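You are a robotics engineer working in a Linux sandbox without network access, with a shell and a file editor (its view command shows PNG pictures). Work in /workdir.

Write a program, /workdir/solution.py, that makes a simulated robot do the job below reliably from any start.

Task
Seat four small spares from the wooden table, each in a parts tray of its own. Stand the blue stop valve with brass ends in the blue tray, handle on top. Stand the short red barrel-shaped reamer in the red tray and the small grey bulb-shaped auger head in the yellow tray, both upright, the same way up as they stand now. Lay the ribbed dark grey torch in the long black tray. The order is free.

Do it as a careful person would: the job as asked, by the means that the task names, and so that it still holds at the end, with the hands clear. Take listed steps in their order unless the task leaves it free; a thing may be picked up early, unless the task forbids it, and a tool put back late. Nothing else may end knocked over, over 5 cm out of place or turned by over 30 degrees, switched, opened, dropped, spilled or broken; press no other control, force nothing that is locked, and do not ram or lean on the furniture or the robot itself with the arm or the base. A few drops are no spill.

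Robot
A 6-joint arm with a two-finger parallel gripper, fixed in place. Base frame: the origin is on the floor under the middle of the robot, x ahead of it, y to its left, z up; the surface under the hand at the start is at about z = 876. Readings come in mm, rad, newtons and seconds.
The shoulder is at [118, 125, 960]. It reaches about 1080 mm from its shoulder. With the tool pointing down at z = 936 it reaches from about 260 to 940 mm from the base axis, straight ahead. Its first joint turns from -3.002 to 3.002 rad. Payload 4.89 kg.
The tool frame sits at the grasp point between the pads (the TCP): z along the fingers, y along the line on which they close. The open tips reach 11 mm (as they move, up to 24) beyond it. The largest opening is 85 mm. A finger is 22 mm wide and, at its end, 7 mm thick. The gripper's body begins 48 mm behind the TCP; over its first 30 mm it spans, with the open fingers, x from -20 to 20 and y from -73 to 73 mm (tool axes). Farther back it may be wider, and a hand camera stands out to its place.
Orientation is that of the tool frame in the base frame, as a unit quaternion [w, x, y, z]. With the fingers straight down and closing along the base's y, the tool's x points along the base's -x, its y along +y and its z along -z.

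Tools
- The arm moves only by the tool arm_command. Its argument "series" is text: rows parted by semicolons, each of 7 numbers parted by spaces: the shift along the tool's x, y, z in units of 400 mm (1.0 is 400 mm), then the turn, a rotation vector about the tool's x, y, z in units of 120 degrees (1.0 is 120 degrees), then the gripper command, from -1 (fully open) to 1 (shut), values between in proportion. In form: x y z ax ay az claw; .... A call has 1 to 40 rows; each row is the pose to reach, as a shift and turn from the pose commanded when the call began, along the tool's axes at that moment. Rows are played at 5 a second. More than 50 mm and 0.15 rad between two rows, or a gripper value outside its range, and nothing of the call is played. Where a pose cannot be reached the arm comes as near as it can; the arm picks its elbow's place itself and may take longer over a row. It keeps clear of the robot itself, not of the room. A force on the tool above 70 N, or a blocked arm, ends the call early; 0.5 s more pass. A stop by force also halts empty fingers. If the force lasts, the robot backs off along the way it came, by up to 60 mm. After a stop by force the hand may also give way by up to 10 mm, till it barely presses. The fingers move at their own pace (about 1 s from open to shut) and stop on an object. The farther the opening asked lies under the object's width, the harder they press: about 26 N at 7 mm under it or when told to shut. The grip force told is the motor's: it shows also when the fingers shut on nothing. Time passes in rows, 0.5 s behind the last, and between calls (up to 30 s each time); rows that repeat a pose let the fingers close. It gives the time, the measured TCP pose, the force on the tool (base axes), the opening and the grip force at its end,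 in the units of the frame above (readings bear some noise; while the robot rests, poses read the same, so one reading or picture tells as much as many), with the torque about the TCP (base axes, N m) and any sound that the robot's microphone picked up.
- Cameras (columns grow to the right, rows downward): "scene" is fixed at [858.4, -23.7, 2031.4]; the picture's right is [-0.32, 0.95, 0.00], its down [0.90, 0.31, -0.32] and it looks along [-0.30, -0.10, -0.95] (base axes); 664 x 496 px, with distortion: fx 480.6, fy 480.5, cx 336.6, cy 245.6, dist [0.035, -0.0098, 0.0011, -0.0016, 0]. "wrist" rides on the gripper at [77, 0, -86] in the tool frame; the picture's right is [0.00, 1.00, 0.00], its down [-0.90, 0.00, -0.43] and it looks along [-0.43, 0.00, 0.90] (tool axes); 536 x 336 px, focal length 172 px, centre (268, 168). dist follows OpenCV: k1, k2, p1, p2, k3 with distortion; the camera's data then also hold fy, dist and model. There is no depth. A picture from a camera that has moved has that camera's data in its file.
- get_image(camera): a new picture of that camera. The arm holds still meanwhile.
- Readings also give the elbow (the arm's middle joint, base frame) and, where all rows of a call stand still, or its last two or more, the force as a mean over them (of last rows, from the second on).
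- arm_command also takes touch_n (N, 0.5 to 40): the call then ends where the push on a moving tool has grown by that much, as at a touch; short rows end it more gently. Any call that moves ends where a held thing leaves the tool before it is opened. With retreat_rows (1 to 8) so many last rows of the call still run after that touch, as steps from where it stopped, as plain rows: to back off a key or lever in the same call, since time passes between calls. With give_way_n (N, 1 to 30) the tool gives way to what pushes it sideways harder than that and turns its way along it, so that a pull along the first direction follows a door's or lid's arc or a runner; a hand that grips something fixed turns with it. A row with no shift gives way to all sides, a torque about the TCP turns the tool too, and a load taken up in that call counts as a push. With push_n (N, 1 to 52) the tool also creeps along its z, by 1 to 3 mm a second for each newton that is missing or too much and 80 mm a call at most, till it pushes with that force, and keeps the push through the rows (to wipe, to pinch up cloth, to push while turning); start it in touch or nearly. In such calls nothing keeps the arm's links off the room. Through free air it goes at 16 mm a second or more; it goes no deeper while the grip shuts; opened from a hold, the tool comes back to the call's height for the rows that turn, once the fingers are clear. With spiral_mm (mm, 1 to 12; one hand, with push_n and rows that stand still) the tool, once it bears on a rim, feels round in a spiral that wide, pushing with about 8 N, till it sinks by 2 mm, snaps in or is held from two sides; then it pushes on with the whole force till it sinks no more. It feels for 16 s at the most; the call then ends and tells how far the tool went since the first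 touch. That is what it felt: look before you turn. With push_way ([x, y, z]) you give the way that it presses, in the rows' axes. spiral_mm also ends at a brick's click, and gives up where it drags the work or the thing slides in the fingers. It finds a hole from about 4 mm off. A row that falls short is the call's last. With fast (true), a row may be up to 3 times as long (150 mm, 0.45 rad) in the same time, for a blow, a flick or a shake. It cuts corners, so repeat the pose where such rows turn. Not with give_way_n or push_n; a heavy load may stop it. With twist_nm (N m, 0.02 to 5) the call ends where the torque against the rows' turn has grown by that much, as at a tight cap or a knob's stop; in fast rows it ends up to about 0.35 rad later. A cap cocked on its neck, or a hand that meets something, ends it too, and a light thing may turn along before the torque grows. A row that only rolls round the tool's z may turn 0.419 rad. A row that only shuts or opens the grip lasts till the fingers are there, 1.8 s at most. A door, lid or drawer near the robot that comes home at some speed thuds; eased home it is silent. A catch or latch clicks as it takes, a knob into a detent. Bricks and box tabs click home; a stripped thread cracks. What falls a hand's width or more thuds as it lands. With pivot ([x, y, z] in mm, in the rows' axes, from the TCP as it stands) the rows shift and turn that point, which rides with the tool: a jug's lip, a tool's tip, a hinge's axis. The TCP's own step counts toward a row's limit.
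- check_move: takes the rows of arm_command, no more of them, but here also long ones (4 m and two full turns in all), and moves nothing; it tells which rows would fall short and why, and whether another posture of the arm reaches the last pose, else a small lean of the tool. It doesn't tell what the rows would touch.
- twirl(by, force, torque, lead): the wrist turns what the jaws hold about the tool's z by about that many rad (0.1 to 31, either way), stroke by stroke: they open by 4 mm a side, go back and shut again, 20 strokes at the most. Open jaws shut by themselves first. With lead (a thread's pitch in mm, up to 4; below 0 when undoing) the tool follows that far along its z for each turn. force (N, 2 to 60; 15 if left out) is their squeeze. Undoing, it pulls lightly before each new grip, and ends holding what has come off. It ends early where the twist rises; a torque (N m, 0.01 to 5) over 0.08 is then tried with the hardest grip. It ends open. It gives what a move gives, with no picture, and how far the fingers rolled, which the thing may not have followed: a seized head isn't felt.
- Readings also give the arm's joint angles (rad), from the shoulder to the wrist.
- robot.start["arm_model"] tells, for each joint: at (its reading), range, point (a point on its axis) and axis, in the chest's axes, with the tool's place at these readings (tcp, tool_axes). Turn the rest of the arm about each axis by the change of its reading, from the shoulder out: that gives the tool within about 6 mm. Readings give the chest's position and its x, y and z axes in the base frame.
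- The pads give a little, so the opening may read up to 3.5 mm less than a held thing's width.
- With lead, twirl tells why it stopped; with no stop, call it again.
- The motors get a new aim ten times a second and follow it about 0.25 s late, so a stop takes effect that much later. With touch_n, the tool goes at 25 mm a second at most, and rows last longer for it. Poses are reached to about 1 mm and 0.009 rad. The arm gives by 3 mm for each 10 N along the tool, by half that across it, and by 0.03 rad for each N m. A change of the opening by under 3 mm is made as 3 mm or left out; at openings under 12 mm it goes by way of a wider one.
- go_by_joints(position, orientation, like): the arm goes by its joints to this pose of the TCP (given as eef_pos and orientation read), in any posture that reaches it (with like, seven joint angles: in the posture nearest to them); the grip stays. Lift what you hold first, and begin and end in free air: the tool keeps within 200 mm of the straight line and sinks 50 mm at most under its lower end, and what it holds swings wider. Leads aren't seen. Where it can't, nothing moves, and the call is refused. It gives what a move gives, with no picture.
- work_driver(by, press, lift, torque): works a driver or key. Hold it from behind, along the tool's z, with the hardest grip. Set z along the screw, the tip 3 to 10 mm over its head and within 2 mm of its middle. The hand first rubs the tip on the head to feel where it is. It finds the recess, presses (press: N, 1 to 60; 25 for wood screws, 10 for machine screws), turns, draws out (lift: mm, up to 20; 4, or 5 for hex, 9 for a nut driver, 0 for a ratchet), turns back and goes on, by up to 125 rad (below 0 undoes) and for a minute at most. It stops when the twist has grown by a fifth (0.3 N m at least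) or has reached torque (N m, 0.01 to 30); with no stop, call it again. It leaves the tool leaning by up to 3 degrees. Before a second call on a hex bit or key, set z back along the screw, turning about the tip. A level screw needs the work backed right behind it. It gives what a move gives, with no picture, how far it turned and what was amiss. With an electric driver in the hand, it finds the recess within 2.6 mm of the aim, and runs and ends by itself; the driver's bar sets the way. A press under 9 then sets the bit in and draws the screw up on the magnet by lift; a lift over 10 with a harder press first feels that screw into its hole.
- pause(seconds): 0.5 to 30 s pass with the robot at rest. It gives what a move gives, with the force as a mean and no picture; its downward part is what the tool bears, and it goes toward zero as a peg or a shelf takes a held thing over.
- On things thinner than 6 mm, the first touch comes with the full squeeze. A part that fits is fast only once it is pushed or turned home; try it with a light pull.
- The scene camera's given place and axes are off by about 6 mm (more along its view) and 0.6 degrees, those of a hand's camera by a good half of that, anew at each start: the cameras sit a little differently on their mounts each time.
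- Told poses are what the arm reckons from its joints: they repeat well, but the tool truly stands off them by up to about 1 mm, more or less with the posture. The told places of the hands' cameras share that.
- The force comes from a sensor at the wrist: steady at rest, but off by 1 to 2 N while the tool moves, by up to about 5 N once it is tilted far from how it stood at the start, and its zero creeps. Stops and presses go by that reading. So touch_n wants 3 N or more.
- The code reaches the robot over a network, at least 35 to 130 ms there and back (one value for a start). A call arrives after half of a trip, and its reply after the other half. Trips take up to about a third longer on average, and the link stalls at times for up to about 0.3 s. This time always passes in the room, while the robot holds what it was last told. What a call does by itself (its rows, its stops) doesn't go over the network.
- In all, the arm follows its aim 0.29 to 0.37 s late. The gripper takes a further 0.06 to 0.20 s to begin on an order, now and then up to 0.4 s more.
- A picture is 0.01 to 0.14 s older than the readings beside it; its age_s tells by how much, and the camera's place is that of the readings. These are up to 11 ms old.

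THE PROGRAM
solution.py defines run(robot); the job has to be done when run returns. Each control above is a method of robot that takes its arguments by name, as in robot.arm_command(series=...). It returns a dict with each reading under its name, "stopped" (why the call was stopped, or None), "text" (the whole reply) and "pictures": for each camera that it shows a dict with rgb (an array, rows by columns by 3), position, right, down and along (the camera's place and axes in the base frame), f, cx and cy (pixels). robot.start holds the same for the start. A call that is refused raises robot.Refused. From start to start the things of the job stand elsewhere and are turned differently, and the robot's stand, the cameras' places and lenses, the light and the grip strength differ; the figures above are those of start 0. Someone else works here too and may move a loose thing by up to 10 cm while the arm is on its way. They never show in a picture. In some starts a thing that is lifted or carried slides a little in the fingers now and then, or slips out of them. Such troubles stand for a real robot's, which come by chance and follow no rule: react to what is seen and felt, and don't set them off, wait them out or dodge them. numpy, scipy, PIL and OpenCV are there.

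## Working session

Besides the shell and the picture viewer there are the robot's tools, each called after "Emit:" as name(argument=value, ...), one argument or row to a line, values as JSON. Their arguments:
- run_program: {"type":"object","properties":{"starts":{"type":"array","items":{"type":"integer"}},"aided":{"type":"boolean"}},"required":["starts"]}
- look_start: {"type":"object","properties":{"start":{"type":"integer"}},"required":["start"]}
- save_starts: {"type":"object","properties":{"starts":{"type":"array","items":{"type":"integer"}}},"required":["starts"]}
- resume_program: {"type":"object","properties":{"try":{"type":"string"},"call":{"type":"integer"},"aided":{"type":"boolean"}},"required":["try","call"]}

Start 0 reads:
time: 0.0
eef_pos: [515.8, -63.5, 1225.2]
orientation: [0.0, 0.0, 1.0, 0.0]
ft_force: [0.0, 0.0, 0.0]
torque: [0.0, 0.0, 0.0]
width: 85.3
grip_force: 0.1
joint angles: [-0.435, -0.099, 0.0, 1.454, 1.353, 1.571, -0.435]
elbow: [24.0, 24.1, 1383.1]
chest position: [-0.1, -0.0, 960.0]
chest axes: [[1.0, -0.0002, 0.0], [0.0002, 1.0, 0.0], [0.0, 0.0, 1.0]]
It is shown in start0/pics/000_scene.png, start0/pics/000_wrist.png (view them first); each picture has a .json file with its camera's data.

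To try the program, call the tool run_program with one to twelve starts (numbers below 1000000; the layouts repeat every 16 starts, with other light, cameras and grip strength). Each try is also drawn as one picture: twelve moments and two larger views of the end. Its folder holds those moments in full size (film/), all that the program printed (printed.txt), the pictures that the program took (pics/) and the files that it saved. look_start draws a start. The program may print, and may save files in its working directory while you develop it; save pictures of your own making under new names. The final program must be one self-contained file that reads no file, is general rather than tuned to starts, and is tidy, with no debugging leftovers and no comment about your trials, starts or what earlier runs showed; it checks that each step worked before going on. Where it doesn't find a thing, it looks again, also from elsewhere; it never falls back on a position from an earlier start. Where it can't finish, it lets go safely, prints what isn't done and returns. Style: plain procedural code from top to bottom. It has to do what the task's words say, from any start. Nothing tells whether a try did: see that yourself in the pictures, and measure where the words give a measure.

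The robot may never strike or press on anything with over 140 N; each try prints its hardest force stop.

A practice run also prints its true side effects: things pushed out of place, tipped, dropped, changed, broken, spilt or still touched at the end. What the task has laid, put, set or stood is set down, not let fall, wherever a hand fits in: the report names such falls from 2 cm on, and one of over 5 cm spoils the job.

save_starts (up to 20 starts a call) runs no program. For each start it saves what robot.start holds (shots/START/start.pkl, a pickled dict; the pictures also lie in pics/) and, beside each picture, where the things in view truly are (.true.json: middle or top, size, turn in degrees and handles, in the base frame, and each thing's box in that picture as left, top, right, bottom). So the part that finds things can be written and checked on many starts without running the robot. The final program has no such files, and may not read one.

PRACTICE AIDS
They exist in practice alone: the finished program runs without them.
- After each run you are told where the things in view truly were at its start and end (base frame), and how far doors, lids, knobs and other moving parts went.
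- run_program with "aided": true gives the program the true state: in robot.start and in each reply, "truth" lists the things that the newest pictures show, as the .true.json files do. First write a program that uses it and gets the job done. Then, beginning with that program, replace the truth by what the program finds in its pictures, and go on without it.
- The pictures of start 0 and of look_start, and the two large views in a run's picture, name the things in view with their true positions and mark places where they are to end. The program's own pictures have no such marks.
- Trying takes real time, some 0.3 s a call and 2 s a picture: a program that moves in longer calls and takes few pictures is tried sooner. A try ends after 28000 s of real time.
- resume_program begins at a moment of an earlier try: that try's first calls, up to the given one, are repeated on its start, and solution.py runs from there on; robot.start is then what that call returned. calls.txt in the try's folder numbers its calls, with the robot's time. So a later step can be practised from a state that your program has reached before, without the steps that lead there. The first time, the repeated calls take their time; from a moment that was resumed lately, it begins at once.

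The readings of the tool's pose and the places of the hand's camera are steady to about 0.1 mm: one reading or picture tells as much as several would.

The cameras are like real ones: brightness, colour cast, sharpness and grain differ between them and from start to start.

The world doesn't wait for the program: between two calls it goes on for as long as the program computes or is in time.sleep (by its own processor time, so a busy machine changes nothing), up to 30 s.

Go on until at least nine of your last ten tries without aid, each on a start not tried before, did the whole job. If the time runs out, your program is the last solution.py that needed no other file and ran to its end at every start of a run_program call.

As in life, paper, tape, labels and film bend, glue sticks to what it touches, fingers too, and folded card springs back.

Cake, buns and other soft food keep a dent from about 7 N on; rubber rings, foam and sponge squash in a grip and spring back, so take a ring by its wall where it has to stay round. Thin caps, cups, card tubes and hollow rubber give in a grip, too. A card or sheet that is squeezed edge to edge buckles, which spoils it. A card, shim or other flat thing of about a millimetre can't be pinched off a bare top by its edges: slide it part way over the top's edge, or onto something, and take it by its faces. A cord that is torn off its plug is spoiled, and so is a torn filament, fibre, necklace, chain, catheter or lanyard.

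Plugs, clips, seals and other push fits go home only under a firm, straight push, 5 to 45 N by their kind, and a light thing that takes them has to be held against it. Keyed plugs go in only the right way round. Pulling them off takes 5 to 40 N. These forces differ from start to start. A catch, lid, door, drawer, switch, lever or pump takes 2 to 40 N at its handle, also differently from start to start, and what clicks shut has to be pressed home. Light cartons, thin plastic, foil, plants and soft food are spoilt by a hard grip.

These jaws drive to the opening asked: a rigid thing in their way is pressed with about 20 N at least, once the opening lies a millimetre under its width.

```bash
cd /workdir; ls -laR . | head -50; cat start0/pics/*.json; python3 -c "import cv2, scipy, numpy; print(cv2.__version__, scipy.__version__, numpy.__version__)"; nproc; free -g
```

```text
.:
total 16
drwxr-xr-x  4 agent agent 4096 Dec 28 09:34 .
drwxr-xr-x 22 root  root  4096 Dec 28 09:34 ..
drwxr-xr-x  2 agent agent 4096 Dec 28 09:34 pics
drwxr-xr-x  3 agent agent 4096 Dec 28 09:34 start0

./pics:
total 8
drwxr-xr-x 2 agent agent 4096 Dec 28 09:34 .
drwxr-xr-x 4 agent agent 4096 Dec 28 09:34 ..

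./start0:
total 12
drwxr-xr-x 3 agent agent 4096 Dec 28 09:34 .
drwxr-xr-x 4 agent agent 4096 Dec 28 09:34 ..
drwxr-xr-x 2 agent agent 4096 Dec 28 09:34 pics

./start0/pics:
total 792
drwxr-xr-x 2 agent agent   4096 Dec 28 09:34 .
drwxr-xr-x 3 agent agent   4096 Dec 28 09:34 ..
-rw-r--r-- 1 agent agent    273 Jan  1  1970 000_scene.json
-rw-r--r-- 1 agent agent 525818 Jan  1  1970 000_scene.png
-rw-r--r-- 1 agent agent    193 Jan  1  1970 000_wrist.json
-rw-r--r-- 1 agent agent 264773 Jan  1  1970 000_wrist.png
{"position": [858.4, -23.7, 2031.4], "right": [-0.3246, 0.9459, 0.0], "down": [0.8965, 0.3077, -0.3189], "along": [-0.3016, -0.1035, -0.9478], "f": 480.6, "cx": 336.6, "cy": 245.6, "fy": 480.5, "dist": [0.035, -0.0098, 0.0011, -0.0016, 0], "model": "radial", "age_s": 0.06}{"position": [439.3, -62.8, 1311.8], "right": [-0.0011, 1.0, 0.0016], "down": [0.9021, 0.0003, 0.4315], "along": [0.4315, 0.0019, -0.9021], "f": 171.6, "cx": 268.0, "cy": 168.0, "age_s": 0.029}4.12.0 1.16.1 2.3.5
2
               total        used        free      shared  buff/cache   available
Mem:               3           0           3           0           0           3
Swap:              0           0           0
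```

View /workdir/start0/pics/000_scene.png

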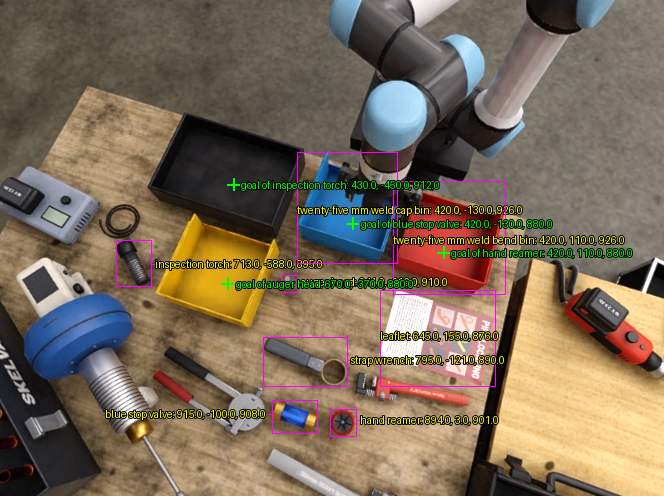

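View /workdir/start0/pics/000_wrist.png

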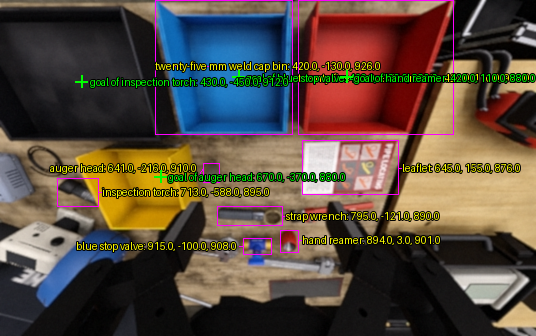

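Emit:
save_starts(
  starts=[0,1,2,3,4,5,6,7,8,9,10,11,12,13,14,15],
)

```text
shots/0: start.pkl, pics/000_scene.true.json, pics/000_wrist.true.json
shots/1: start.pkl, pics/000_scene.true.json, pics/000_wrist.true.json
shots/2: start.pkl, pics/000_scene.true.json, pics/000_wrist.true.json
shots/3: start.pkl, pics/000_scene.true.json, pics/000_wrist.true.json
shots/4: start.pkl, pics/000_scene.true.json, pics/000_wrist.true.json
shots/5: start.pkl, pics/000_scene.true.json, pics/000_wrist.true.json
shots/6: start.pkl, pics/000_scene.true.json, pics/000_wrist.true.json
shots/7: start.pkl, pics/000_scene.true.json, pics/000_wrist.true.json
shots/8: start.pkl, pics/000_scene.true.json, pics/000_wrist.true.json
shots/9: start.pkl, pics/000_scene.true.json, pics/000_wrist.true.json
shots/10: start.pkl, pics/000_scene.true.json, pics/000_wrist.true.json
shots/11: start.pkl, pics/000_scene.true.json, pics/000_wrist.true.json
shots/12: start.pkl, pics/000_scene.true.json, pics/000_wrist.true.json
shots/13: start.pkl, pics/000_scene.true.json, pics/000_wrist.true.json
shots/14: start.pkl, pics/000_scene.true.json, pics/000_wrist.true.json
shots/15: start.pkl, pics/000_scene.true.json, pics/000_wrist.true.json
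```

```bash
cd /workdir; ls -R shots/0; cat shots/0/pics/000_scene.true.json; echo; cat shots/0/pics/000_wrist.true.json; python3 -c "
import pickle
d=pickle.load(open('shots/0/start.pkl','rb'))
for k,v in d.items():
    if k=='pictures':
        for c,p in v.items():
            print(c,{a:(b if a!='rgb' else b.shape) for a,b in p.items()})
    else: print(k,':',v)
"
```

```text
shots/0:
pics
start.pkl

shots/0/pics:
000_scene.json
000_scene.png
000_scene.true.json
000_wrist.json
000_wrist.png
000_wrist.true.json
{"time_s": 0.0, "things": [{"name": "blue stop valve", "centre": [915.0, -100.0, 908.0], "size": [90.0, 43.0, 63.0], "yaw": -90.0, "tilt": 0, "foot_top_z": [876.0, 939.0], "box": [272, 400, 317, 433]}, {"name": "25 mm weld cap bin", "top": [420.0, -130.0, 880.0], "size": [188.0, 188.0], "yaw": -90.0}, {"name": "hand reamer", "centre": [894.0, 3.0, 901.0], "size": [51.0, 51.0, 50.0], "yaw": -25.0, "tilt": 0, "foot_top_z": [876.0, 926.0], "box": [330, 409, 356, 436]}, {"name": "25 mm weld bend bin", "top": [420.0, 110.0, 880.0], "size": [188.0, 188.0], "yaw": -90.0}, {"name": "auger head", "centre": [641.0, -216.0, 910.0], "size": [39.0, 39.0, 68.0], "yaw": 165.0, "tilt": 0, "foot_top_z": [876.0, 944.0], "box": [281, 275, 297, 292]}, {"name": "15 mm brass cap bin", "top": [670.0, -370.0, 880.0], "size": [188.0, 188.0], "yaw": -90.0}, {"name": "inspection torch", "centre": [713.0, -588.0, 895.0], "size": [110.0, 40.0, 42.0], "yaw": -130.0, "tilt": 4, "foot_top_z": [871.0, 920.0], "box": [116, 240, 151, 286]}, {"name": "black accessory tray", "top": [430.0, -450.0, 912.0], "size": [296.0, 196.0], "yaw": -90.0}, {"name": "twenty-five mm weld cap bin", "centre": [420.0, -130.0, 926.0], "size": [200.0, 200.0, 100.0], "yaw": -90.0, "tilt": 0, "foot_top_z": [876.0, 976.0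], "box": [297, 152, 397, 263]}, {"name": "twenty-five mm weld bend bin", "centre": [420.0, 110.0, 926.0], "size": [200.0, 200.0, 100.0], "yaw": -90.0, "tilt": 0, "foot_top_z": [876.0, 976.0], "box": [393, 181, 505, 294]}, {"name": "leaflet", "centre": [645.0, 155.0, 876.0], "corners": [[729.0, 38.0, 876.0], [721.0, 278.0, 876.0], [561.0, 272.0, 876.0], [569.0, 32.0, 876.0]], "top_z": 877.0, "own_corners": [[569.0, 32.0, 876.0], [729.0, 38.0, 876.0], [721.0, 278.0, 876.0], [561.0, 272.0, 876.0]], "lies_open": 1.0, "box": [380, 290, 495, 386]}, {"name": "strap wrench", "centre": [795.0, -121.0, 890.0], "size": [199.0, 56.0, 28.0], "yaw": -94.0, "tilt": 0, "foot_top_z": [876.0, 904.0], "box": [263, 337, 347, 386]}]}
{"time_s": 0.0, "things": [{"name": "blue stop valve", "centre": [915.0, -100.0, 908.0], "size": [90.0, 43.0, 63.0], "yaw": -90.0, "tilt": 0, "foot_top_z": [876.0, 939.0], "box": [243, 238, 271, 254]}, {"name": "25 mm weld cap bin", "top": [420.0, -130.0, 880.0], "size": [188.0, 188.0], "yaw": -90.0}, {"name": "hand reamer", "centre": [894.0, 3.0, 901.0], "size": [51.0, 51.0, 50.0], "yaw": -25.0, "tilt": 0, "foot_top_z": [876.0, 926.0], "box": [280, 230, 298, 252]}, {"name": "25 mm weld bend bin", "top": [420.0, 110.0, 880.0], "size": [188.0, 188.0], "yaw": -90.0}, {"name": "auger head", "centre": [641.0, -216.0, 910.0], "size": [39.0, 39.0, 68.0], "yaw": 165.0, "tilt": 0, "foot_top_z": [876.0, 944.0], "box": [203, 163, 219, 182]}, {"name": "15 mm brass cap bin", "top": [670.0, -370.0, 880.0], "size": [188.0, 188.0], "yaw": -90.0}, {"name": "inspection torch", "centre": [713.0, -588.0, 895.0], "size": [110.0, 40.0, 42.0], "yaw": -130.0, "tilt": 4, "foot_top_z": [871.0, 920.0], "box": [57, 178, 98, 206]}, {"name": "black accessory tray", "top": [430.0, -450.0, 912.0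], "size": [296.0, 196.0], "yaw": -90.0}, {"name": "twenty-five mm weld cap bin", "centre": [420.0, -130.0, 926.0], "size": [200.0, 200.0, 100.0], "yaw": -90.0, "tilt": 0, "foot_top_z": [876.0, 976.0], "box": [155, 0, 292, 134]}, {"name": "twenty-five mm weld bend bin", "centre": [420.0, 110.0, 926.0], "size": [200.0, 200.0, 100.0], "yaw": -90.0, "tilt": 0, "foot_top_z": [876.0, 976.0], "box": [298, 0, 453, 134]}, {"name": "leaflet", "centre": [645.0, 155.0, 876.0], "corners": [[729.0, 38.0, 876.0], [721.0, 278.0, 876.0], [561.0, 272.0, 876.0], [569.0, 32.0, 876.0]], "top_z": 877.0, "own_corners": [[569.0, 32.0, 876.0], [729.0, 38.0, 876.0], [721.0, 278.0, 876.0], [561.0, 272.0, 876.0]], "lies_open": 1.0, "box": [302, 140, 398, 194]}, {"name": "strap wrench", "centre": [795.0, -121.0, 890.0], "size": [199.0, 56.0, 28.0], "yaw": -94.0, "tilt": 0, "foot_top_z": [876.0, 904.0], "box": [217, 206, 282, 225]}]}stopped : None
text : time: 0.0
eef_pos: [515.8, -63.5, 1225.2]
orientation: [0.0, 0.0, 1.0, 0.0]
ft_force: [0.0, 0.0, 0.0]
torque: [0.0, 0.0, 0.0]
width: 85.3
grip_force: 0.1
joint angles: [-0.435, -0.099, 0.0, 1.454, 1.353, 1.571, -0.435]
elbow: [24.0, 24.1, 1383.1]
chest position: [-0.1, -0.0, 960.0]
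chest axes: [[1.0, -0.0002, 0.0], [0.0002, 1.0, 0.0], [0.0, 0.0, 1.0]]
time : 0.0
eef_pos : [515.8, -63.5, 1225.2]
orientation : [0.0, 0.0, 1.0, 0.0]
ft_force : [0.0, 0.0, 0.0]
torque : [0.0, 0.0, 0.0]
width : 85.3
grip_force : 0.1
joint angles : [-0.435, -0.099, 0.0, 1.454, 1.353, 1.571, -0.435]
elbow : [24.0, 24.1, 1383.1]
chest position : [-0.1, -0.0, 960.0]
chest axes : [[1.0, -0.0002, 0.0], [0.0002, 1.0, 0.0], [0.0, 0.0, 1.0]]
scene {'position': array([ 858.4,  -23.7, 2031.4]), 'right': array([-0.3246,  0.9459,  0.    ]), 'down': array([ 0.8965,  0.3077, -0.3189]), 'along': array([-0.3016, -0.1035, -0.9478]), 'f': 480.6, 'cx': 336.6, 'cy': 245.6, 'fy': 480.5, 'dist': array([ 0.035 , -0.0098,  0.0011, -0.0016,  0.    ]), 'model': 'radial', 'age_s': 0.06, 'rgb': (496, 664, 3)}
wrist {'position': array([ 439.3,  -62.8, 1311.8]), 'right': array([-0.0011,  1.    ,  0.0016]), 'down': array([9.021e-01, 3.000e-04, 4.315e-01]), 'along': array([ 0.4315,  0.0019, -0.9021]), 'f': 171.6, 'cx': 268.0, 'cy': 168.0, 'age_s': 0.029, 'rgb': (336, 536, 3)}
arm_model : {'at': [-0.43424, -0.10001, 0.0, 1.45351, 1.35315, 1.57045, -0.43406], 'range': [[-2.96706, 2.96706], [-1.65806, 1.95477], [0.0, 0.0], [0.03491, 2.86234], [-1.15192, 4.76475], [-2.96706, 2.96706], [-3.05433, 3.05433]], 'point': [[60.0, 0.0, 0.0], [118.1, 125.2, 0.0], [118.1, 125.2, 0.0], [24.4, 24.2, 422.9], [371.7, -136.8, 507.4], [425.1, -21.6, 507.4], [515.8, -63.6, 407.3]], 'axis': [[0.0, 0.0, 1.0], [0.4206, 0.9072, 0.0], [0.0, 0.0, 0.0], [0.4206, 0.9072, 0.0], [-0.4206, -0.9072, 0.0], [-0.9072, 0.4206, 0.0005], [-0.0002, 0.0006, -1.0]], 'slides': [False, False, False, False, False, False, False], 'tcp': [515.8, -63.5, 265.3], 'tool_axes': [[-1.0, 0.0, 0.0002], [0.0, 1.0, 0.0006], [-0.0002, 0.0006, -1.0]]}
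```

```bash
cd /workdir; cat > tab.py <<'E'
import json,pickle,sys,glob
for s in range(16):
    d=pickle.load(open(f'shots/{s}/start.pkl','rb'))
    print('== ',s,d['eef_pos'],d['orientation'],'chest',d['chest position'],'cam',d['scene']['position'],d['scene']['along'],d['scene']['f'],d['scene']['rgb'].shape,d['wrist']['f'],d['wrist']['rgb'].shape, [k for k in d['wrist'] if k in('dist','model')], d['scene'].get('model'))
    T={}
    for c in('scene','wrist'):
        for t in json.load(open(f'shots/{s}/pics/000_{c}.true.json'))['things']:
            T.setdefault(t['name'],t)
    for n,t in T.items():
        print('   ',n,t.get('centre',t.get('top')),t.get('size'),t.get('yaw'),t.get('tilt'),t.get('foot_top_z'))
E
python3 tab.py
python3 -c "
import cv2,numpy as np
for k in range(4):
    ims=[cv2.imread(f'shots/{s}/pics/000_scene.png') for s in range(4*k,4*k+4)]
    ims=[cv2.resize(i,(664*3//2,496*3//2),interpolation=cv2.INTER_CUBIC) for i in ims]
    cv2.imwrite(f'pics/m{k}.png',np.vstack([np.hstack(ims[:2]),np.hstack(ims[2:])]))
"
```

```text
Traceback (most recent call last):
  File "/workdir/tab.py", line 4, in <module>
    print('== ',s,d['eef_pos'],d['orientation'],'chest',d['chest position'],'cam',d['scene']['position'],d['scene']['along'],d['scene']['f'],d['scene']['rgb'].shape,d['wrist']['f'],d['wrist']['rgb'].shape, [k for k in d['wrist'] if k in('dist','model')], d['scene'].get('model'))
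                                                                                  ~^^^^^^^^^
KeyError: 'scene'
```

View /workdir/pics/m0.png

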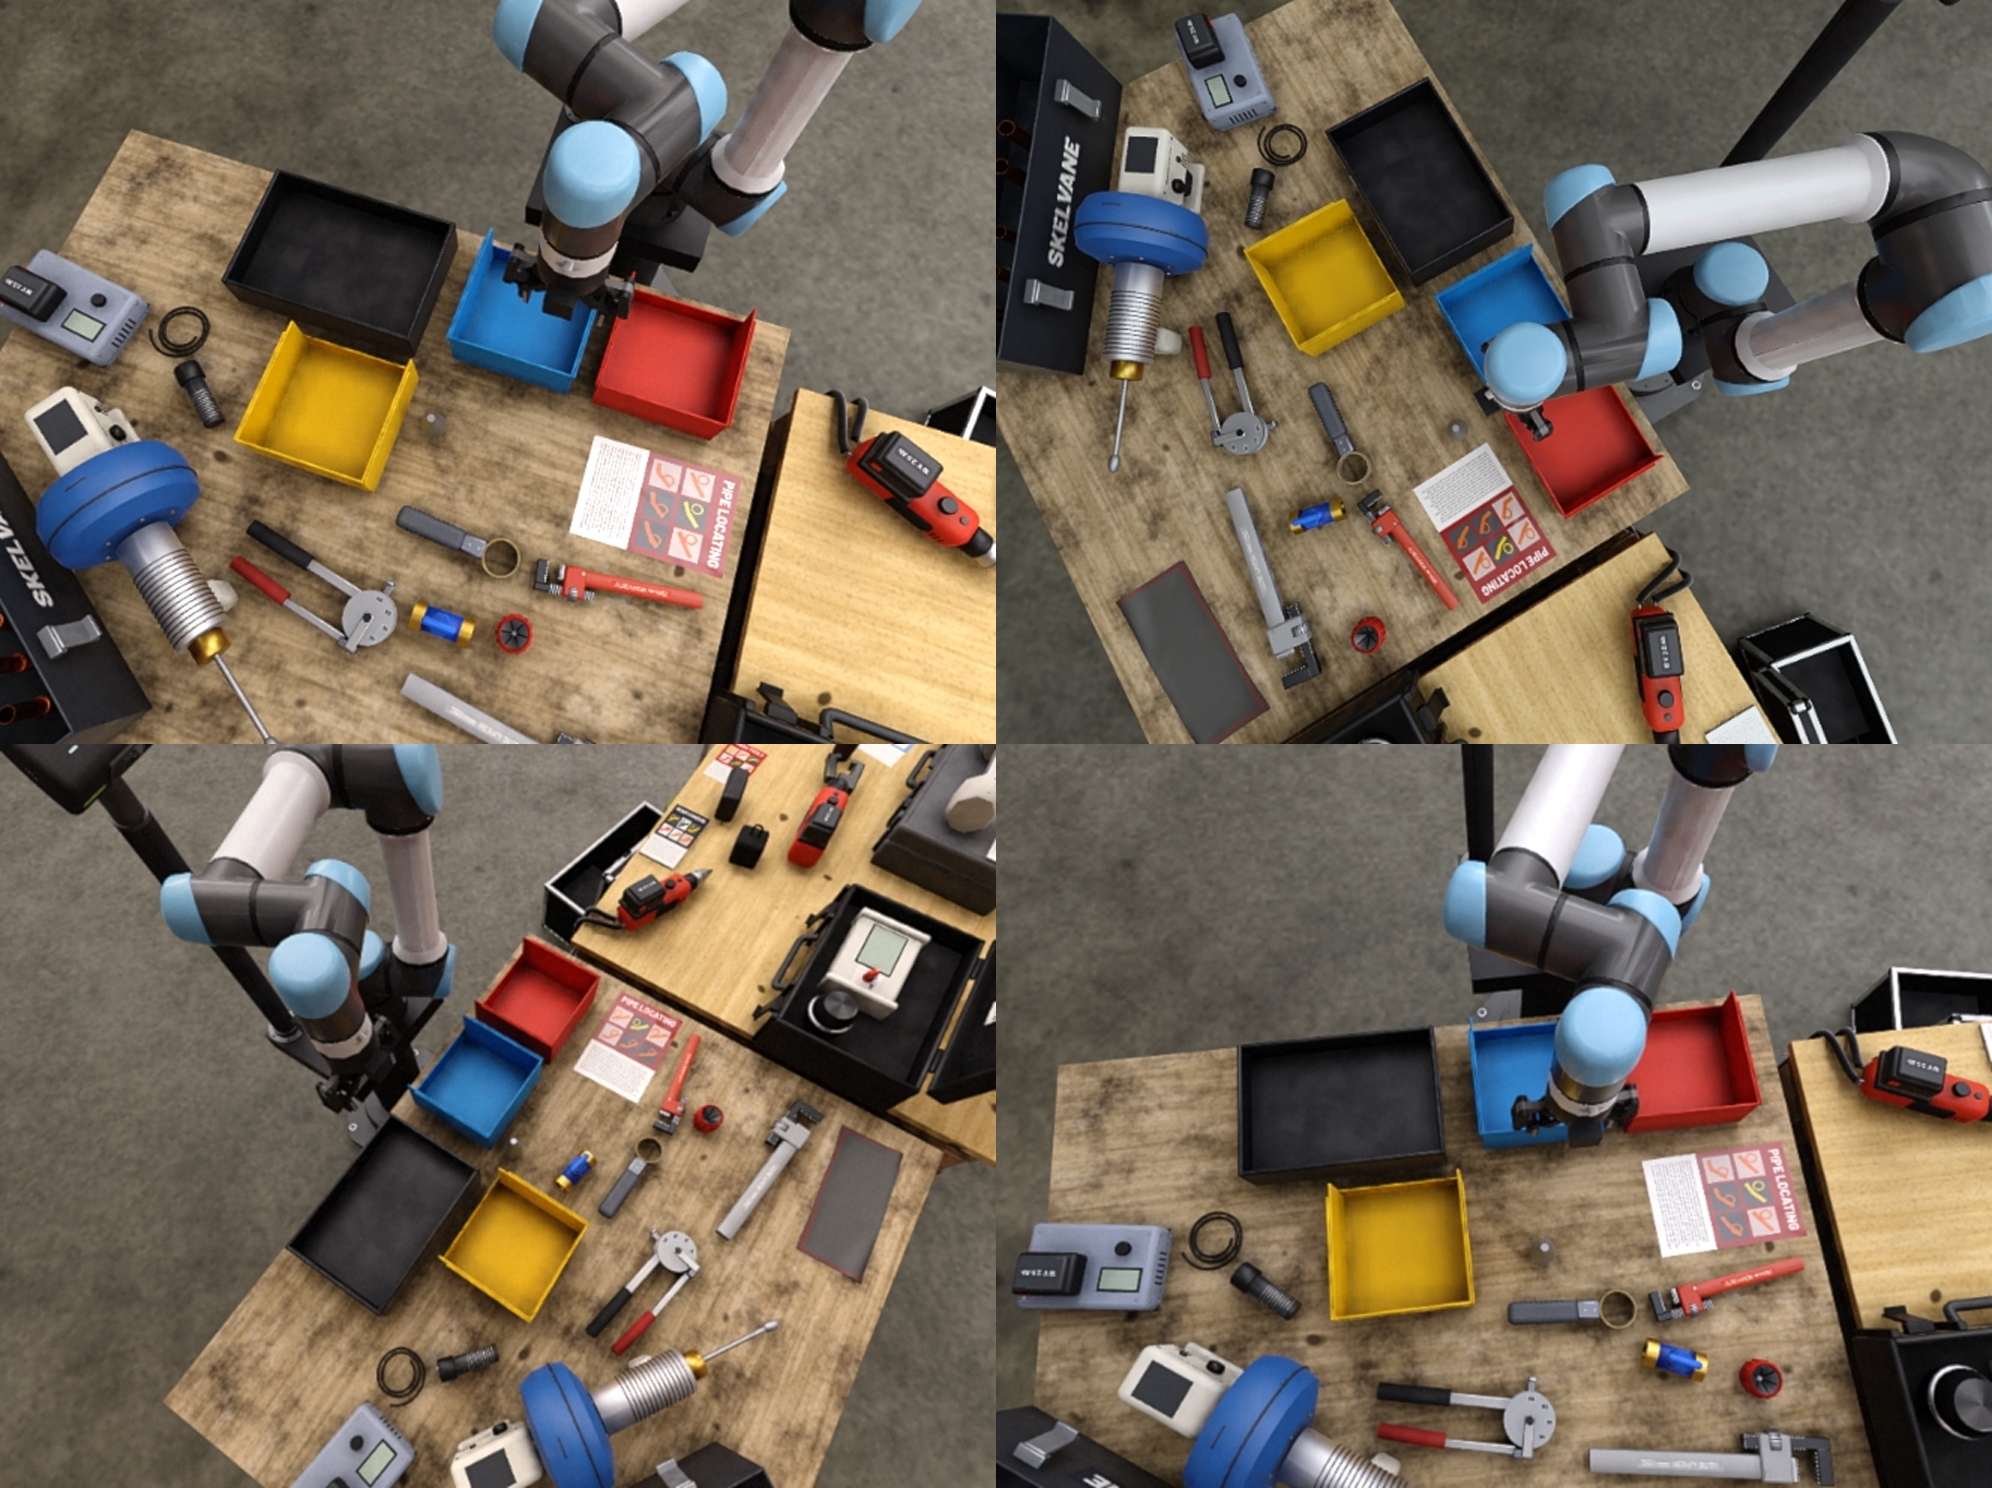

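```bash
cd /workdir; sed -i "s/d=pickle.load(open(f'shots\/{s}\/start.pkl','rb'))/d=pickle.load(open(f'shots\/{s}\/start.pkl','rb')); d.update(d['pictures'])/" tab.py; python3 tab.py
```

```text
==  0 [515.8, -63.5, 1225.2] [0.0, 0.0, 1.0, 0.0] chest [-0.1, -0.0, 960.0] cam [ 858.4  -23.7 2031.4] [-0.3016 -0.1035 -0.9478] 480.6 (496, 664, 3) 171.6 (336, 536, 3) [] radial
    blue stop valve [915.0, -100.0, 908.0] [90.0, 43.0, 63.0] -90.0 0 [876.0, 939.0]
    25 mm weld cap bin [420.0, -130.0, 880.0] [188.0, 188.0] -90.0 None None
    hand reamer [894.0, 3.0, 901.0] [51.0, 51.0, 50.0] -25.0 0 [876.0, 926.0]
    25 mm weld bend bin [420.0, 110.0, 880.0] [188.0, 188.0] -90.0 None None
    auger head [641.0, -216.0, 910.0] [39.0, 39.0, 68.0] 165.0 0 [876.0, 944.0]
    15 mm brass cap bin [670.0, -370.0, 880.0] [188.0, 188.0] -90.0 None None
    inspection torch [713.0, -588.0, 895.0] [110.0, 40.0, 42.0] -130.0 4 [871.0, 920.0]
    black accessory tray [430.0, -450.0, 912.0] [296.0, 196.0] -90.0 None None
    twenty-five mm weld cap bin [420.0, -130.0, 926.0] [200.0, 200.0, 100.0] -90.0 0 [876.0, 976.0]
    twenty-five mm weld bend bin [420.0, 110.0, 926.0] [200.0, 200.0, 100.0] -90.0 0 [876.0, 976.0]
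    leaflet [645.0, 155.0, 876.0] None None None None
    strap wrench [795.0, -121.0, 890.0] [199.0, 56.0, 28.0] -94.0 0 [876.0, 904.0]
==  1 [501.1, 3.4, 1186.5] [0.0, 0.0, 1.0, 0.0] chest [0.1, 0.0, 960.0] cam [ 572.7   66.2 2051.5] [-0.0726 -0.1225 -0.9898] 420.6 (496, 664, 3) 171.6 (336, 536, 3) [] radial
    blue stop valve [893.0, -7.0, 908.0] [90.0, 43.0, 63.0] 167.0 0 [876.0, 939.0]
    25 mm weld cap bin [420.0, -130.0, 880.0] [188.0, 188.0] -90.0 None None
    hand reamer [910.0, 215.0, 901.0] [51.0, 51.0, 50.0] -56.0 0 [876.0, 926.0]
    25 mm weld bend bin [420.0, 110.0, 880.0] [188.0, 188.0] -90.0 None None
    auger head [604.0, -14.0, 910.0] [39.0, 39.0, 68.0] -58.0 0 [876.0, 944.0]
    15 mm brass cap bin [670.0, -370.0, 880.0] [188.0, 188.0] -90.0 None None
    inspection torch [713.0, -588.0, 895.0] [110.0, 40.0, 42.0] -130.0 4 [871.0, 920.0]
    black accessory tray [430.0, -450.0, 912.0] [296.0, 196.0] -90.0 None None
    twenty-five mm weld bend bin [420.0, 110.0, 926.0] [200.0, 200.0, 100.0] -90.0 0 [876.0, 976.0]
    twenty-five mm weld cap bin [420.0, -130.0, 926.0] [200.0, 200.0, 100.0] -90.0 0 [876.0, 976.0]
    leaflet [645.0, 155.0, 876.0] None None None None
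    pipe wrench [787.0, 149.0, 887.0] [214.0, 45.0, 22.0] -82.0 0 [876.0, 898.0]
    pipe wrench hook jaw [809.0, 39.0, 887.0] None None None None
    strap wrench [795.0, -121.0, 890.0] [199.0, 56.0, 28.0] -94.0 0 [876.0, 904.0]
==  2 [373.2, -274.5, 1244.8] [0.0, 0.001, 1.0, -0.001] chest [0.0, -0.1, 960.1] cam [ 726.2 -456.1 2017.5] [-0.1899  0.2899 -0.938 ] 373.4 (496, 664, 3) 171.6 (336, 536, 3) [] radial
    blue stop valve [695.0, -125.0, 908.0] [90.0, 43.0, 63.0] -101.0 0 [876.0, 939.0]
    25 mm weld cap bin [420.0, -80.0, 880.0] [188.0, 188.0] -90.0 None None
    hand reamer [871.0, 128.0, 901.0] [51.0, 51.0, 50.0] 158.0 0 [876.0, 926.0]
    25 mm weld bend bin [420.0, 160.0, 880.0] [188.0, 188.0] -90.0 None None
    auger head [560.0, -152.0, 910.0] [39.0, 39.0, 68.0] 13.0 0 [876.0, 944.0]
    15 mm brass cap bin [670.0, -320.0, 880.0] [188.0, 188.0] -90.0 None None
    inspection torch [713.0, -538.0, 895.0] [110.0, 40.0, 42.0] -130.0 4 [871.0, 920.0]
    black accessory tray [430.0, -400.0, 912.0] [296.0, 196.0] -90.0 None None
    twenty-five mm weld cap bin [420.0, -80.0, 926.0] [200.0, 200.0, 100.0] -90.0 0 [876.0, 976.0]
==  3 [575.3, -120.4, 1194.9] [-0.001, 0.0, 1.0, 0.0] chest [-0.0, 0.2, 959.9] cam [ 808.2 -234.5 2061. ] [-0.2848  0.0326 -0.958 ] 476.9 (496, 664, 3) 171.6 (336, 536, 3) [] radial
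    blue stop valve [882.0, 23.0, 908.0] [90.0, 43.0, 63.0] 68.0 0 [876.0, 939.0]
    25 mm weld cap bin [420.0, -130.0, 880.0] [188.0, 188.0] -90.0 None None
    hand reamer [922.0, 146.0, 901.0] [51.0, 51.0, 50.0] 1.0 0 [876.0, 926.0]
    25 mm weld bend bin [420.0, 110.0, 880.0] [188.0, 188.0] -90.0 None None
    auger head [699.0, -153.0, 910.0] [39.0, 39.0, 68.0] -174.0 0 [876.0, 944.0]
    15 mm brass cap bin [670.0, -370.0, 880.0] [188.0, 188.0] -90.0 None None
    inspection torch [713.0, -588.0, 895.0] [110.0, 40.0, 42.0] -130.0 4 [871.0, 920.0]
    black accessory tray [430.0, -450.0, 912.0] [296.0, 196.0] -90.0 None None
    twenty-five mm weld cap bin [420.0, -130.0, 926.0] [200.0, 200.0, 100.0] -90.0 0 [876.0, 976.0]
    strap wrench [795.0, -121.0, 890.0] [199.0, 56.0, 28.0] -94.0 0 [876.0, 904.0]
    fifteen mm brass cap bin [670.0, -370.0, 926.0] [200.0, 200.0, 100.0] -90.0 0 [876.0, 976.0]
    twenty-five mm weld bend bin [420.0, 110.0, 926.0] [200.0, 200.0, 100.0] -90.0 0 [876.0, 976.0]
    stop valve knob [882.0, 23.0, 954.0] None None None None
    pipe wrench hook jaw [809.0, 39.0, 887.0] None None None None
    leaflet [645.0, 155.0, 876.0] None None None None
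    pipe wrench [787.0, 149.0, 887.0] [214.0, 45.0, 22.0] -82.0 0 [876.0, 898.0]
==  4 [292.9, -328.1, 1183.2] [0.0, 0.0, 1.0, 0.0] chest [0.2, 0.1, 960.2] cam [ 491.9   13.2 2054. ] [ 0.0913 -0.1244 -0.988 ] 466.0 (496, 664, 3) 171.6 (336, 536, 3) [] radial
    blue stop valve [892.0, 65.0, 908.0] [90.0, 43.0, 63.0] -155.0 0 [876.0, 939.0]
    25 mm weld cap bin [420.0, -130.0, 880.0] [188.0, 188.0] -90.0 None None
    hand reamer [879.0, 176.0, 901.0] [51.0, 51.0, 50.0] -151.0 0 [876.0, 926.0]
    25 mm weld bend bin [420.0, 110.0, 880.0] [188.0, 188.0] -90.0 None None
    auger head [580.0, -41.0, 910.0] [39.0, 39.0, 68.0] 62.0 0 [876.0, 944.0]
    15 mm brass cap bin [670.0, -370.0, 880.0] [188.0, 188.0] -90.0 None None
    inspection torch [713.0, -588.0, 895.0] [110.0, 40.0, 42.0] -130.0 4 [871.0, 920.0]
    black accessory tray [430.0, -450.0, 912.0] [296.0, 196.0] -90.0 None None
    twenty-five mm weld cap bin [420.0, -130.0, 926.0] [200.0, 200.0, 100.0] -90.0 0 [876.0, 976.0]
==  5 [533.0, -177.4, 1190.1] [0.0, 0.0, 1.0, 0.0] chest [0.0, 0.1, 960.1] cam [ 834.4  -96.1 2038. ] [-0.2503 -0.0376 -0.9674] 478.4 (496, 664, 3) 171.6 (336, 536, 3) [] radial
    blue stop valve [908.0, -19.0, 908.0] [90.0, 43.0, 63.0] -70.0 0 [876.0, 939.0]
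    25 mm weld cap bin [420.0, -80.0, 880.0] [188.0, 188.0] -90.0 None None
    hand reamer [885.0, 159.0, 901.0] [51.0, 51.0, 50.0] 93.0 0 [876.0, 926.0]
    25 mm weld bend bin [420.0, 160.0, 880.0] [188.0, 188.0] -90.0 None None
    auger head [671.0, 17.0, 910.0] [39.0, 39.0, 68.0] 23.0 0 [876.0, 944.0]
    15 mm brass cap bin [670.0, -320.0, 880.0] [188.0, 188.0] -90.0 None None
    inspection torch [713.0, -538.0, 895.0] [110.0, 40.0, 42.0] -130.0 4 [871.0, 920.0]
    black accessory tray [430.0, -400.0, 912.0] [296.0, 196.0] -90.0 None None
    twenty-five mm weld cap bin [420.0, -80.0, 926.0] [200.0, 200.0, 100.0] -90.0 0 [876.0, 976.0]
    fifteen mm brass cap bin [670.0, -320.0, 926.0] [200.0, 200.0, 100.0] -90.0 0 [876.0, 976.0]
    strap wrench [795.0, -71.0, 890.0] [199.0, 56.0, 28.0] -94.0 0 [876.0, 904.0]
==  6 [464.1, -112.9, 1210.6] [-0.001, 0.0, 1.0, 0.0] chest [0.1, 0.2, 960.0] cam [ 774.1 -258.3 2064.4] [-0.2727  0.0522 -0.9607] 472.9 (496, 664, 3) 171.6 (336, 536, 3) [] radial
    blue stop valve [887.0, -19.0, 908.0] [90.0, 43.0, 63.0] -127.0 0 [876.0, 939.0]
    25 mm weld cap bin [420.0, -130.0, 880.0] [188.0, 188.0] -90.0 None None
    hand reamer [872.0, 89.0, 901.0] [51.0, 51.0, 50.0] -139.0 0 [876.0, 926.0]
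    25 mm weld bend bin [420.0, 110.0, 880.0] [188.0, 188.0] -90.0 None None
    auger head [582.0, -135.0, 910.0] [39.0, 39.0, 68.0] -128.0 0 [876.0, 944.0]
    15 mm brass cap bin [670.0, -370.0, 880.0] [188.0, 188.0] -90.0 None None
    inspection torch [713.0, -588.0, 895.0] [110.0, 40.0, 42.0] -130.0 4 [871.0, 920.0]
    black accessory tray [430.0, -450.0, 912.0] [296.0, 196.0] -90.0 None None
    twenty-five mm weld cap bin [420.0, -130.0, 926.0] [200.0, 200.0, 100.0] -90.0 0 [876.0, 976.0]
    twenty-five mm weld bend bin [420.0, 110.0, 926.0] [200.0, 200.0, 100.0] -90.0 0 [876.0, 976.0]
==  7 [324.2, 213.2, 1253.6] [0.0, 0.0, 1.0, 0.0] chest [0.1, 0.1, 960.1] cam [ 545.2 -270.4 2075. ] [-0.0164  0.1179 -0.9929] 439.0 (496, 664, 3) 171.6 (336, 536, 3) [] radial
    blue stop valve [916.0, 50.0, 908.0] [90.0, 43.0, 63.0] 97.0 0 [876.0, 939.0]
    25 mm weld cap bin [420.0, -80.0, 880.0] [188.0, 188.0] -90.0 None None
    hand reamer [911.0, 165.0, 901.0] [51.0, 51.0, 50.0] 16.0 0 [876.0, 926.0]
    25 mm weld bend bin [420.0, 160.0, 880.0] [188.0, 188.0] -90.0 None None
    auger head [669.0, -109.0, 910.0] [39.0, 39.0, 68.0] -160.0 0 [876.0, 944.0]
    15 mm brass cap bin [670.0, -320.0, 880.0] [188.0, 188.0] -90.0 None None
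    inspection torch [713.0, -538.0, 895.0] [110.0, 40.0, 42.0] -130.0 4 [871.0, 920.0]
    black accessory tray [430.0, -400.0, 912.0] [296.0, 196.0] -90.0 None None
    twenty-five mm weld bend bin [420.0, 160.0, 926.0] [200.0, 200.0, 100.0] -90.0 0 [876.0, 976.0]
    battery pack [492.0, 514.0, 970.0] [85.0, 62.0, 36.0] -114.0 0 [952.0, 988.0]
==  8 [559.5, 38.4, 1159.3] [0.0, 0.0, 1.0, 0.001] chest [0.2, 0.1, 960.0] cam [ 780.4 -394.2 2050. ] [-0.2371  0.215  -0.9474] 386.9 (496, 664, 3) 171.6 (336, 536, 3) [] radial
    blue stop valve [915.0, -100.0, 908.0] [90.0, 43.0, 63.0] -90.0 0 [876.0, 939.0]
    25 mm weld cap bin [420.0, -130.0, 880.0] [188.0, 188.0] -90.0 None None
    hand reamer [876.0, 77.0, 901.0] [51.0, 51.0, 50.0] -125.0 0 [876.0, 926.0]
    25 mm weld bend bin [420.0, 110.0, 880.0] [188.0, 188.0] -90.0 None None
    auger head [624.0, -45.0, 910.0] [39.0, 39.0, 68.0] -52.0 0 [876.0, 944.0]
    15 mm brass cap bin [670.0, -370.0, 880.0] [188.0, 188.0] -90.0 None None
    inspection torch [713.0, -588.0, 895.0] [110.0, 40.0, 42.0] -130.0 4 [871.0, 920.0]
    black accessory tray [430.0, -450.0, 912.0] [296.0, 196.0] -90.0 None None
    twenty-five mm weld bend bin [420.0, 110.0, 926.0] [200.0, 200.0, 100.0] -90.0 0 [876.0, 976.0]
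    leaflet [645.0, 155.0, 876.0] None None None None
    twenty-five mm weld cap bin [420.0, -130.0, 926.0] [200.0, 200.0, 100.0] -90.0 0 [876.0, 976.0]
    pipe wrench [787.0, 149.0, 887.0] [214.0, 45.0, 22.0] -82.0 0 [876.0, 898.0]
    pipe wrench hook jaw [809.0, 39.0, 887.0] None None None None
    strap wrench [795.0, -121.0, 890.0] [199.0, 56.0, 28.0] -94.0 0 [876.0, 904.0]
    stop valve knob [915.0, -100.0, 954.0] None None None None
==  9 [524.6, -196.6, 1176.6] [0.001, 0.0, 1.0, 0.0] chest [0.0, -0.0, 960.0] cam [ 601.8 -114.  2079.3] [-0.0296 -0.0237 -0.9993] 470.8 (496, 664, 3) 171.6 (336, 536, 3) [] radial
    blue stop valve [876.0, -66.0, 908.0] [90.0, 43.0, 63.0] 79.0 0 [876.0, 939.0]
    25 mm weld cap bin [420.0, -130.0, 880.0] [188.0, 188.0] -90.0 None None
    hand reamer [911.0, 177.0, 901.0] [51.0, 51.0, 50.0] 1.0 0 [876.0, 926.0]
    25 mm weld bend bin [420.0, 110.0, 880.0] [188.0, 188.0] -90.0 None None
    auger head [688.0, -27.0, 910.0] [39.0, 39.0, 68.0] -160.0 0 [876.0, 944.0]
    15 mm brass cap bin [670.0, -370.0, 880.0] [188.0, 188.0] -90.0 None None
    inspection torch [713.0, -588.0, 895.0] [110.0, 40.0, 42.0] -130.0 4 [871.0, 920.0]
    black accessory tray [430.0, -450.0, 912.0] [296.0, 196.0] -90.0 None None
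    twenty-five mm weld cap bin [420.0, -130.0, 926.0] [200.0, 200.0, 100.0] -90.0 0 [876.0, 976.0]
    fifteen mm brass cap bin [670.0, -370.0, 926.0] [200.0, 200.0, 100.0] -90.0 0 [876.0, 976.0]
    strap wrench [795.0, -121.0, 890.0] [199.0, 56.0, 28.0] -94.0 0 [876.0, 904.0]
    twenty-five mm weld bend bin [420.0, 110.0, 926.0] [200.0, 200.0, 100.0] -90.0 0 [876.0, 976.0]
    stop valve knob [876.0, -66.0, 954.0] None None None None
==  10 [468.6, 80.6, 1185.0] [-0.002, 0.001, 1.0, 0.0] chest [0.2, 0.0, 960.0] cam [ 484.1 -601.7 2009.2] [ 0.0271  0.3152 -0.9487] 548.2 (496, 664, 3) 171.6 (336, 536, 3) [] radial
    blue stop valve [886.0, -93.0, 908.0] [90.0, 43.0, 63.0] 109.0 0 [876.0, 939.0]
    25 mm weld cap bin [420.0, -130.0, 880.0] [188.0, 188.0] -90.0 None None
    hand reamer [863.0, 54.0, 901.0] [51.0, 51.0, 50.0] 88.0 0 [876.0, 926.0]
    25 mm weld bend bin [420.0, 110.0, 880.0] [188.0, 188.0] -90.0 None None
    auger head [701.0, -97.0, 910.0] [39.0, 39.0, 68.0] -25.0 0 [876.0, 944.0]
    15 mm brass cap bin [670.0, -370.0, 880.0] [188.0, 188.0] -90.0 None None
    inspection torch [713.0, -588.0, 895.0] [110.0, 40.0, 42.0] -130.0 4 [871.0, 920.0]
    black accessory tray [430.0, -450.0, 912.0] [296.0, 196.0] -90.0 None None
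    twenty-five mm weld bend bin [420.0, 110.0, 926.0] [200.0, 200.0, 100.0] -90.0 0 [876.0, 976.0]
    twenty-five mm weld cap bin [420.0, -130.0, 926.0] [200.0, 200.0, 100.0] -90.0 0 [876.0, 976.0]
    leaflet [645.0, 155.0, 876.0] None None None None
    pipe wrench [787.0, 149.0, 887.0] [214.0, 45.0, 22.0] -82.0 0 [876.0, 898.0]
    battery pack [492.0, 464.0, 970.0] [85.0, 62.0, 36.0] -114.0 0 [952.0, 988.0]
==  11 [380.4, 232.4, 1162.2] [0.001, -0.001, 1.0, 0.001] chest [0.1, -0.0, 959.8] cam [ 763.7 -304.3 2050.7] [-0.1633  0.1492 -0.9752] 428.3 (496, 664, 3) 171.6 (336, 536, 3) [] radial
    blue stop valve [914.0, -18.0, 908.0] [90.0, 43.0, 63.0] -89.0 0 [876.0, 939.0]
    25 mm weld cap bin [420.0, -130.0, 880.0] [188.0, 188.0] -90.0 None None
    hand reamer [866.0, 247.0, 901.0] [51.0, 51.0, 50.0] -1.0 0 [876.0, 926.0]
    25 mm weld bend bin [420.0, 110.0, 880.0] [188.0, 188.0] -90.0 None None
    auger head [698.0, -31.0, 910.0] [39.0, 39.0, 68.0] 46.0 0 [876.0, 944.0]
    15 mm brass cap bin [670.0, -370.0, 880.0] [188.0, 188.0] -90.0 None None
    inspection torch [713.0, -588.0, 895.0] [110.0, 40.0, 42.0] -130.0 4 [871.0, 920.0]
    black accessory tray [430.0, -450.0, 912.0] [296.0, 196.0] -90.0 None None
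    twenty-five mm weld bend bin [420.0, 110.0, 926.0] [200.0, 200.0, 100.0] -90.0 0 [876.0, 976.0]
    battery pack [492.0, 464.0, 970.0] [85.0, 62.0, 36.0] -114.0 0 [952.0, 988.0]
    cordless deburrer [515.0, 516.0, 919.0] [215.0, 70.0, 66.0] -114.0 0 [886.0, 952.0]
    leaflet [645.0, 155.0, 876.0] None None None None
    cordless deburrer trigger [526.0, 540.0, 956.0] None None None None
    twenty-five mm weld cap bin [420.0, -130.0, 926.0] [200.0, 200.0, 100.0] -90.0 0 [876.0, 976.0]
==  12 [427.3, 206.1, 1216.1] [0.0, 0.0, 1.0, 0.002] chest [0.0, -0.1, 960.0] cam [ 494.8   46.2 2050.2] [ 0.0507 -0.166  -0.9848] 417.2 (496, 664, 3) 171.6 (336, 536, 3) [] radial
    blue stop valve [888.0, -67.0, 908.0] [90.0, 43.0, 63.0] 53.0 0 [876.0, 939.0]
    25 mm weld cap bin [420.0, -130.0, 880.0] [188.0, 188.0] -90.0 None None
    hand reamer [873.0, 57.0, 901.0] [51.0, 51.0, 50.0] 171.0 0 [876.0, 926.0]
    25 mm weld bend bin [420.0, 110.0, 880.0] [188.0, 188.0] -90.0 None None
    auger head [635.0, -33.0, 910.0] [39.0, 39.0, 68.0] 157.0 0 [876.0, 944.0]
    15 mm brass cap bin [670.0, -370.0, 880.0] [188.0, 188.0] -90.0 None None
    inspection torch [713.0, -588.0, 895.0] [110.0, 40.0, 42.0] -130.0 4 [871.0, 920.0]
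    black accessory tray [430.0, -450.0, 912.0] [296.0, 196.0] -90.0 None None
    twenty-five mm weld bend bin [420.0, 110.0, 926.0] [200.0, 200.0, 100.0] -90.0 0 [876.0, 976.0]
    battery pack [492.0, 464.0, 970.0] [85.0, 62.0, 36.0] -114.0 0 [952.0, 988.0]
    leaflet [645.0, 155.0, 876.0] None None None None
    cordless deburrer [515.0, 516.0, 919.0] [215.0, 70.0, 66.0] -114.0 0 [886.0, 952.0]
    cordless deburrer trigger [526.0, 540.0, 956.0] None None None None
==  13 [458.8, -165.2, 1232.4] [0.0, 0.0, 1.0, 0.0] chest [-0.1, 0.0, 959.9] cam [ 425.3   36.2 2070.9] [ 0.1741 -0.1194 -0.9775] 325.3 (496, 664, 3) 171.6 (336, 536, 3) [] radial
    blue stop valve [880.0, 43.0, 908.0] [90.0, 43.0, 63.0] -83.0 0 [876.0, 939.0]
    25 mm weld cap bin [420.0, -130.0, 880.0] [188.0, 188.0] -90.0 None None
    hand reamer [972.0, 227.0, 901.0] [51.0, 51.0, 50.0] 108.0 0 [876.0, 926.0]
    25 mm weld bend bin [420.0, 110.0, 880.0] [188.0, 188.0] -90.0 None None
    auger head [559.0, -113.0, 910.0] [39.0, 39.0, 68.0] -9.0 0 [876.0, 944.0]
    15 mm brass cap bin [670.0, -370.0, 880.0] [188.0, 188.0] -90.0 None None
    inspection torch [713.0, -588.0, 895.0] [110.0, 40.0, 42.0] -130.0 4 [871.0, 920.0]
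    black accessory tray [430.0, -450.0, 912.0] [296.0, 196.0] -90.0 None None
    twenty-five mm weld cap bin [420.0, -130.0, 926.0] [200.0, 200.0, 100.0] -90.0 0 [876.0, 976.0]
    twenty-five mm weld bend bin [420.0, 110.0, 926.0] [200.0, 200.0, 100.0] -90.0 0 [876.0, 976.0]
    fifteen mm brass cap bin [670.0, -370.0, 926.0] [200.0, 200.0, 100.0] -90.0 0 [876.0, 976.0]
==  14 [496.0, -261.0, 1178.4] [0.0, 0.0, 1.0, 0.0] chest [-0.2, 0.2, 960.0] cam [ 782.1  -23.4 2047.4] [-0.2091 -0.0521 -0.9765] 489.3 (496, 664, 3) 171.6 (336, 536, 3) [] radial
    blue stop valve [904.0, -60.0, 908.0] [90.0, 43.0, 63.0] -118.0 0 [876.0, 939.0]
    25 mm weld cap bin [420.0, -130.0, 880.0] [188.0, 188.0] -90.0 None None
    hand reamer [896.0, 75.0, 901.0] [51.0, 51.0, 50.0] 148.0 0 [876.0, 926.0]
    25 mm weld bend bin [420.0, 110.0, 880.0] [188.0, 188.0] -90.0 None None
    auger head [673.0, -44.0, 910.0] [39.0, 39.0, 68.0] -169.0 0 [876.0, 944.0]
    15 mm brass cap bin [670.0, -370.0, 880.0] [188.0, 188.0] -90.0 None None
    inspection torch [713.0, -588.0, 895.0] [110.0, 40.0, 42.0] -130.0 4 [871.0, 920.0]
    black accessory tray [430.0, -450.0, 912.0] [296.0, 196.0] -90.0 None None
    twenty-five mm weld cap bin [420.0, -130.0, 926.0] [200.0, 200.0, 100.0] -90.0 0 [876.0, 976.0]
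    fifteen mm brass cap bin [670.0, -370.0, 926.0] [200.0, 200.0, 100.0] -90.0 0 [876.0, 976.0]
    strap wrench [795.0, -121.0, 890.0] [199.0, 56.0, 28.0] -94.0 0 [876.0, 904.0]
==  15 [347.0, -323.7, 1210.2] [0.0, 0.001, 1.0, 0.001] chest [-0.0, -0.0, 960.3] cam [ 515.2 -282.1 2065.6] [ 0.0105  0.1505 -0.9886] 453.4 (496, 664, 3) 171.6 (336, 536, 3) [] radial
    blue stop valve [872.0, 16.0, 908.0] [90.0, 43.0, 63.0] 93.0 0 [876.0, 939.0]
    25 mm weld cap bin [420.0, -80.0, 880.0] [188.0, 188.0] -90.0 None None
    hand reamer [886.0, 129.0, 901.0] [51.0, 51.0, 50.0] 103.0 0 [876.0, 926.0]
    25 mm weld bend bin [420.0, 160.0, 880.0] [188.0, 188.0] -90.0 None None
    auger head [615.0, -52.0, 910.0] [39.0, 39.0, 68.0] 67.0 0 [876.0, 944.0]
    15 mm brass cap bin [670.0, -320.0, 880.0] [188.0, 188.0] -90.0 None None
    inspection torch [713.0, -538.0, 895.0] [110.0, 40.0, 42.0] -130.0 4 [871.0, 920.0]
    black accessory tray [430.0, -400.0, 912.0] [296.0, 196.0] -90.0 None None
    twenty-five mm weld cap bin [420.0, -80.0, 926.0] [200.0, 200.0, 100.0] -90.0 0 [876.0, 976.0]
```

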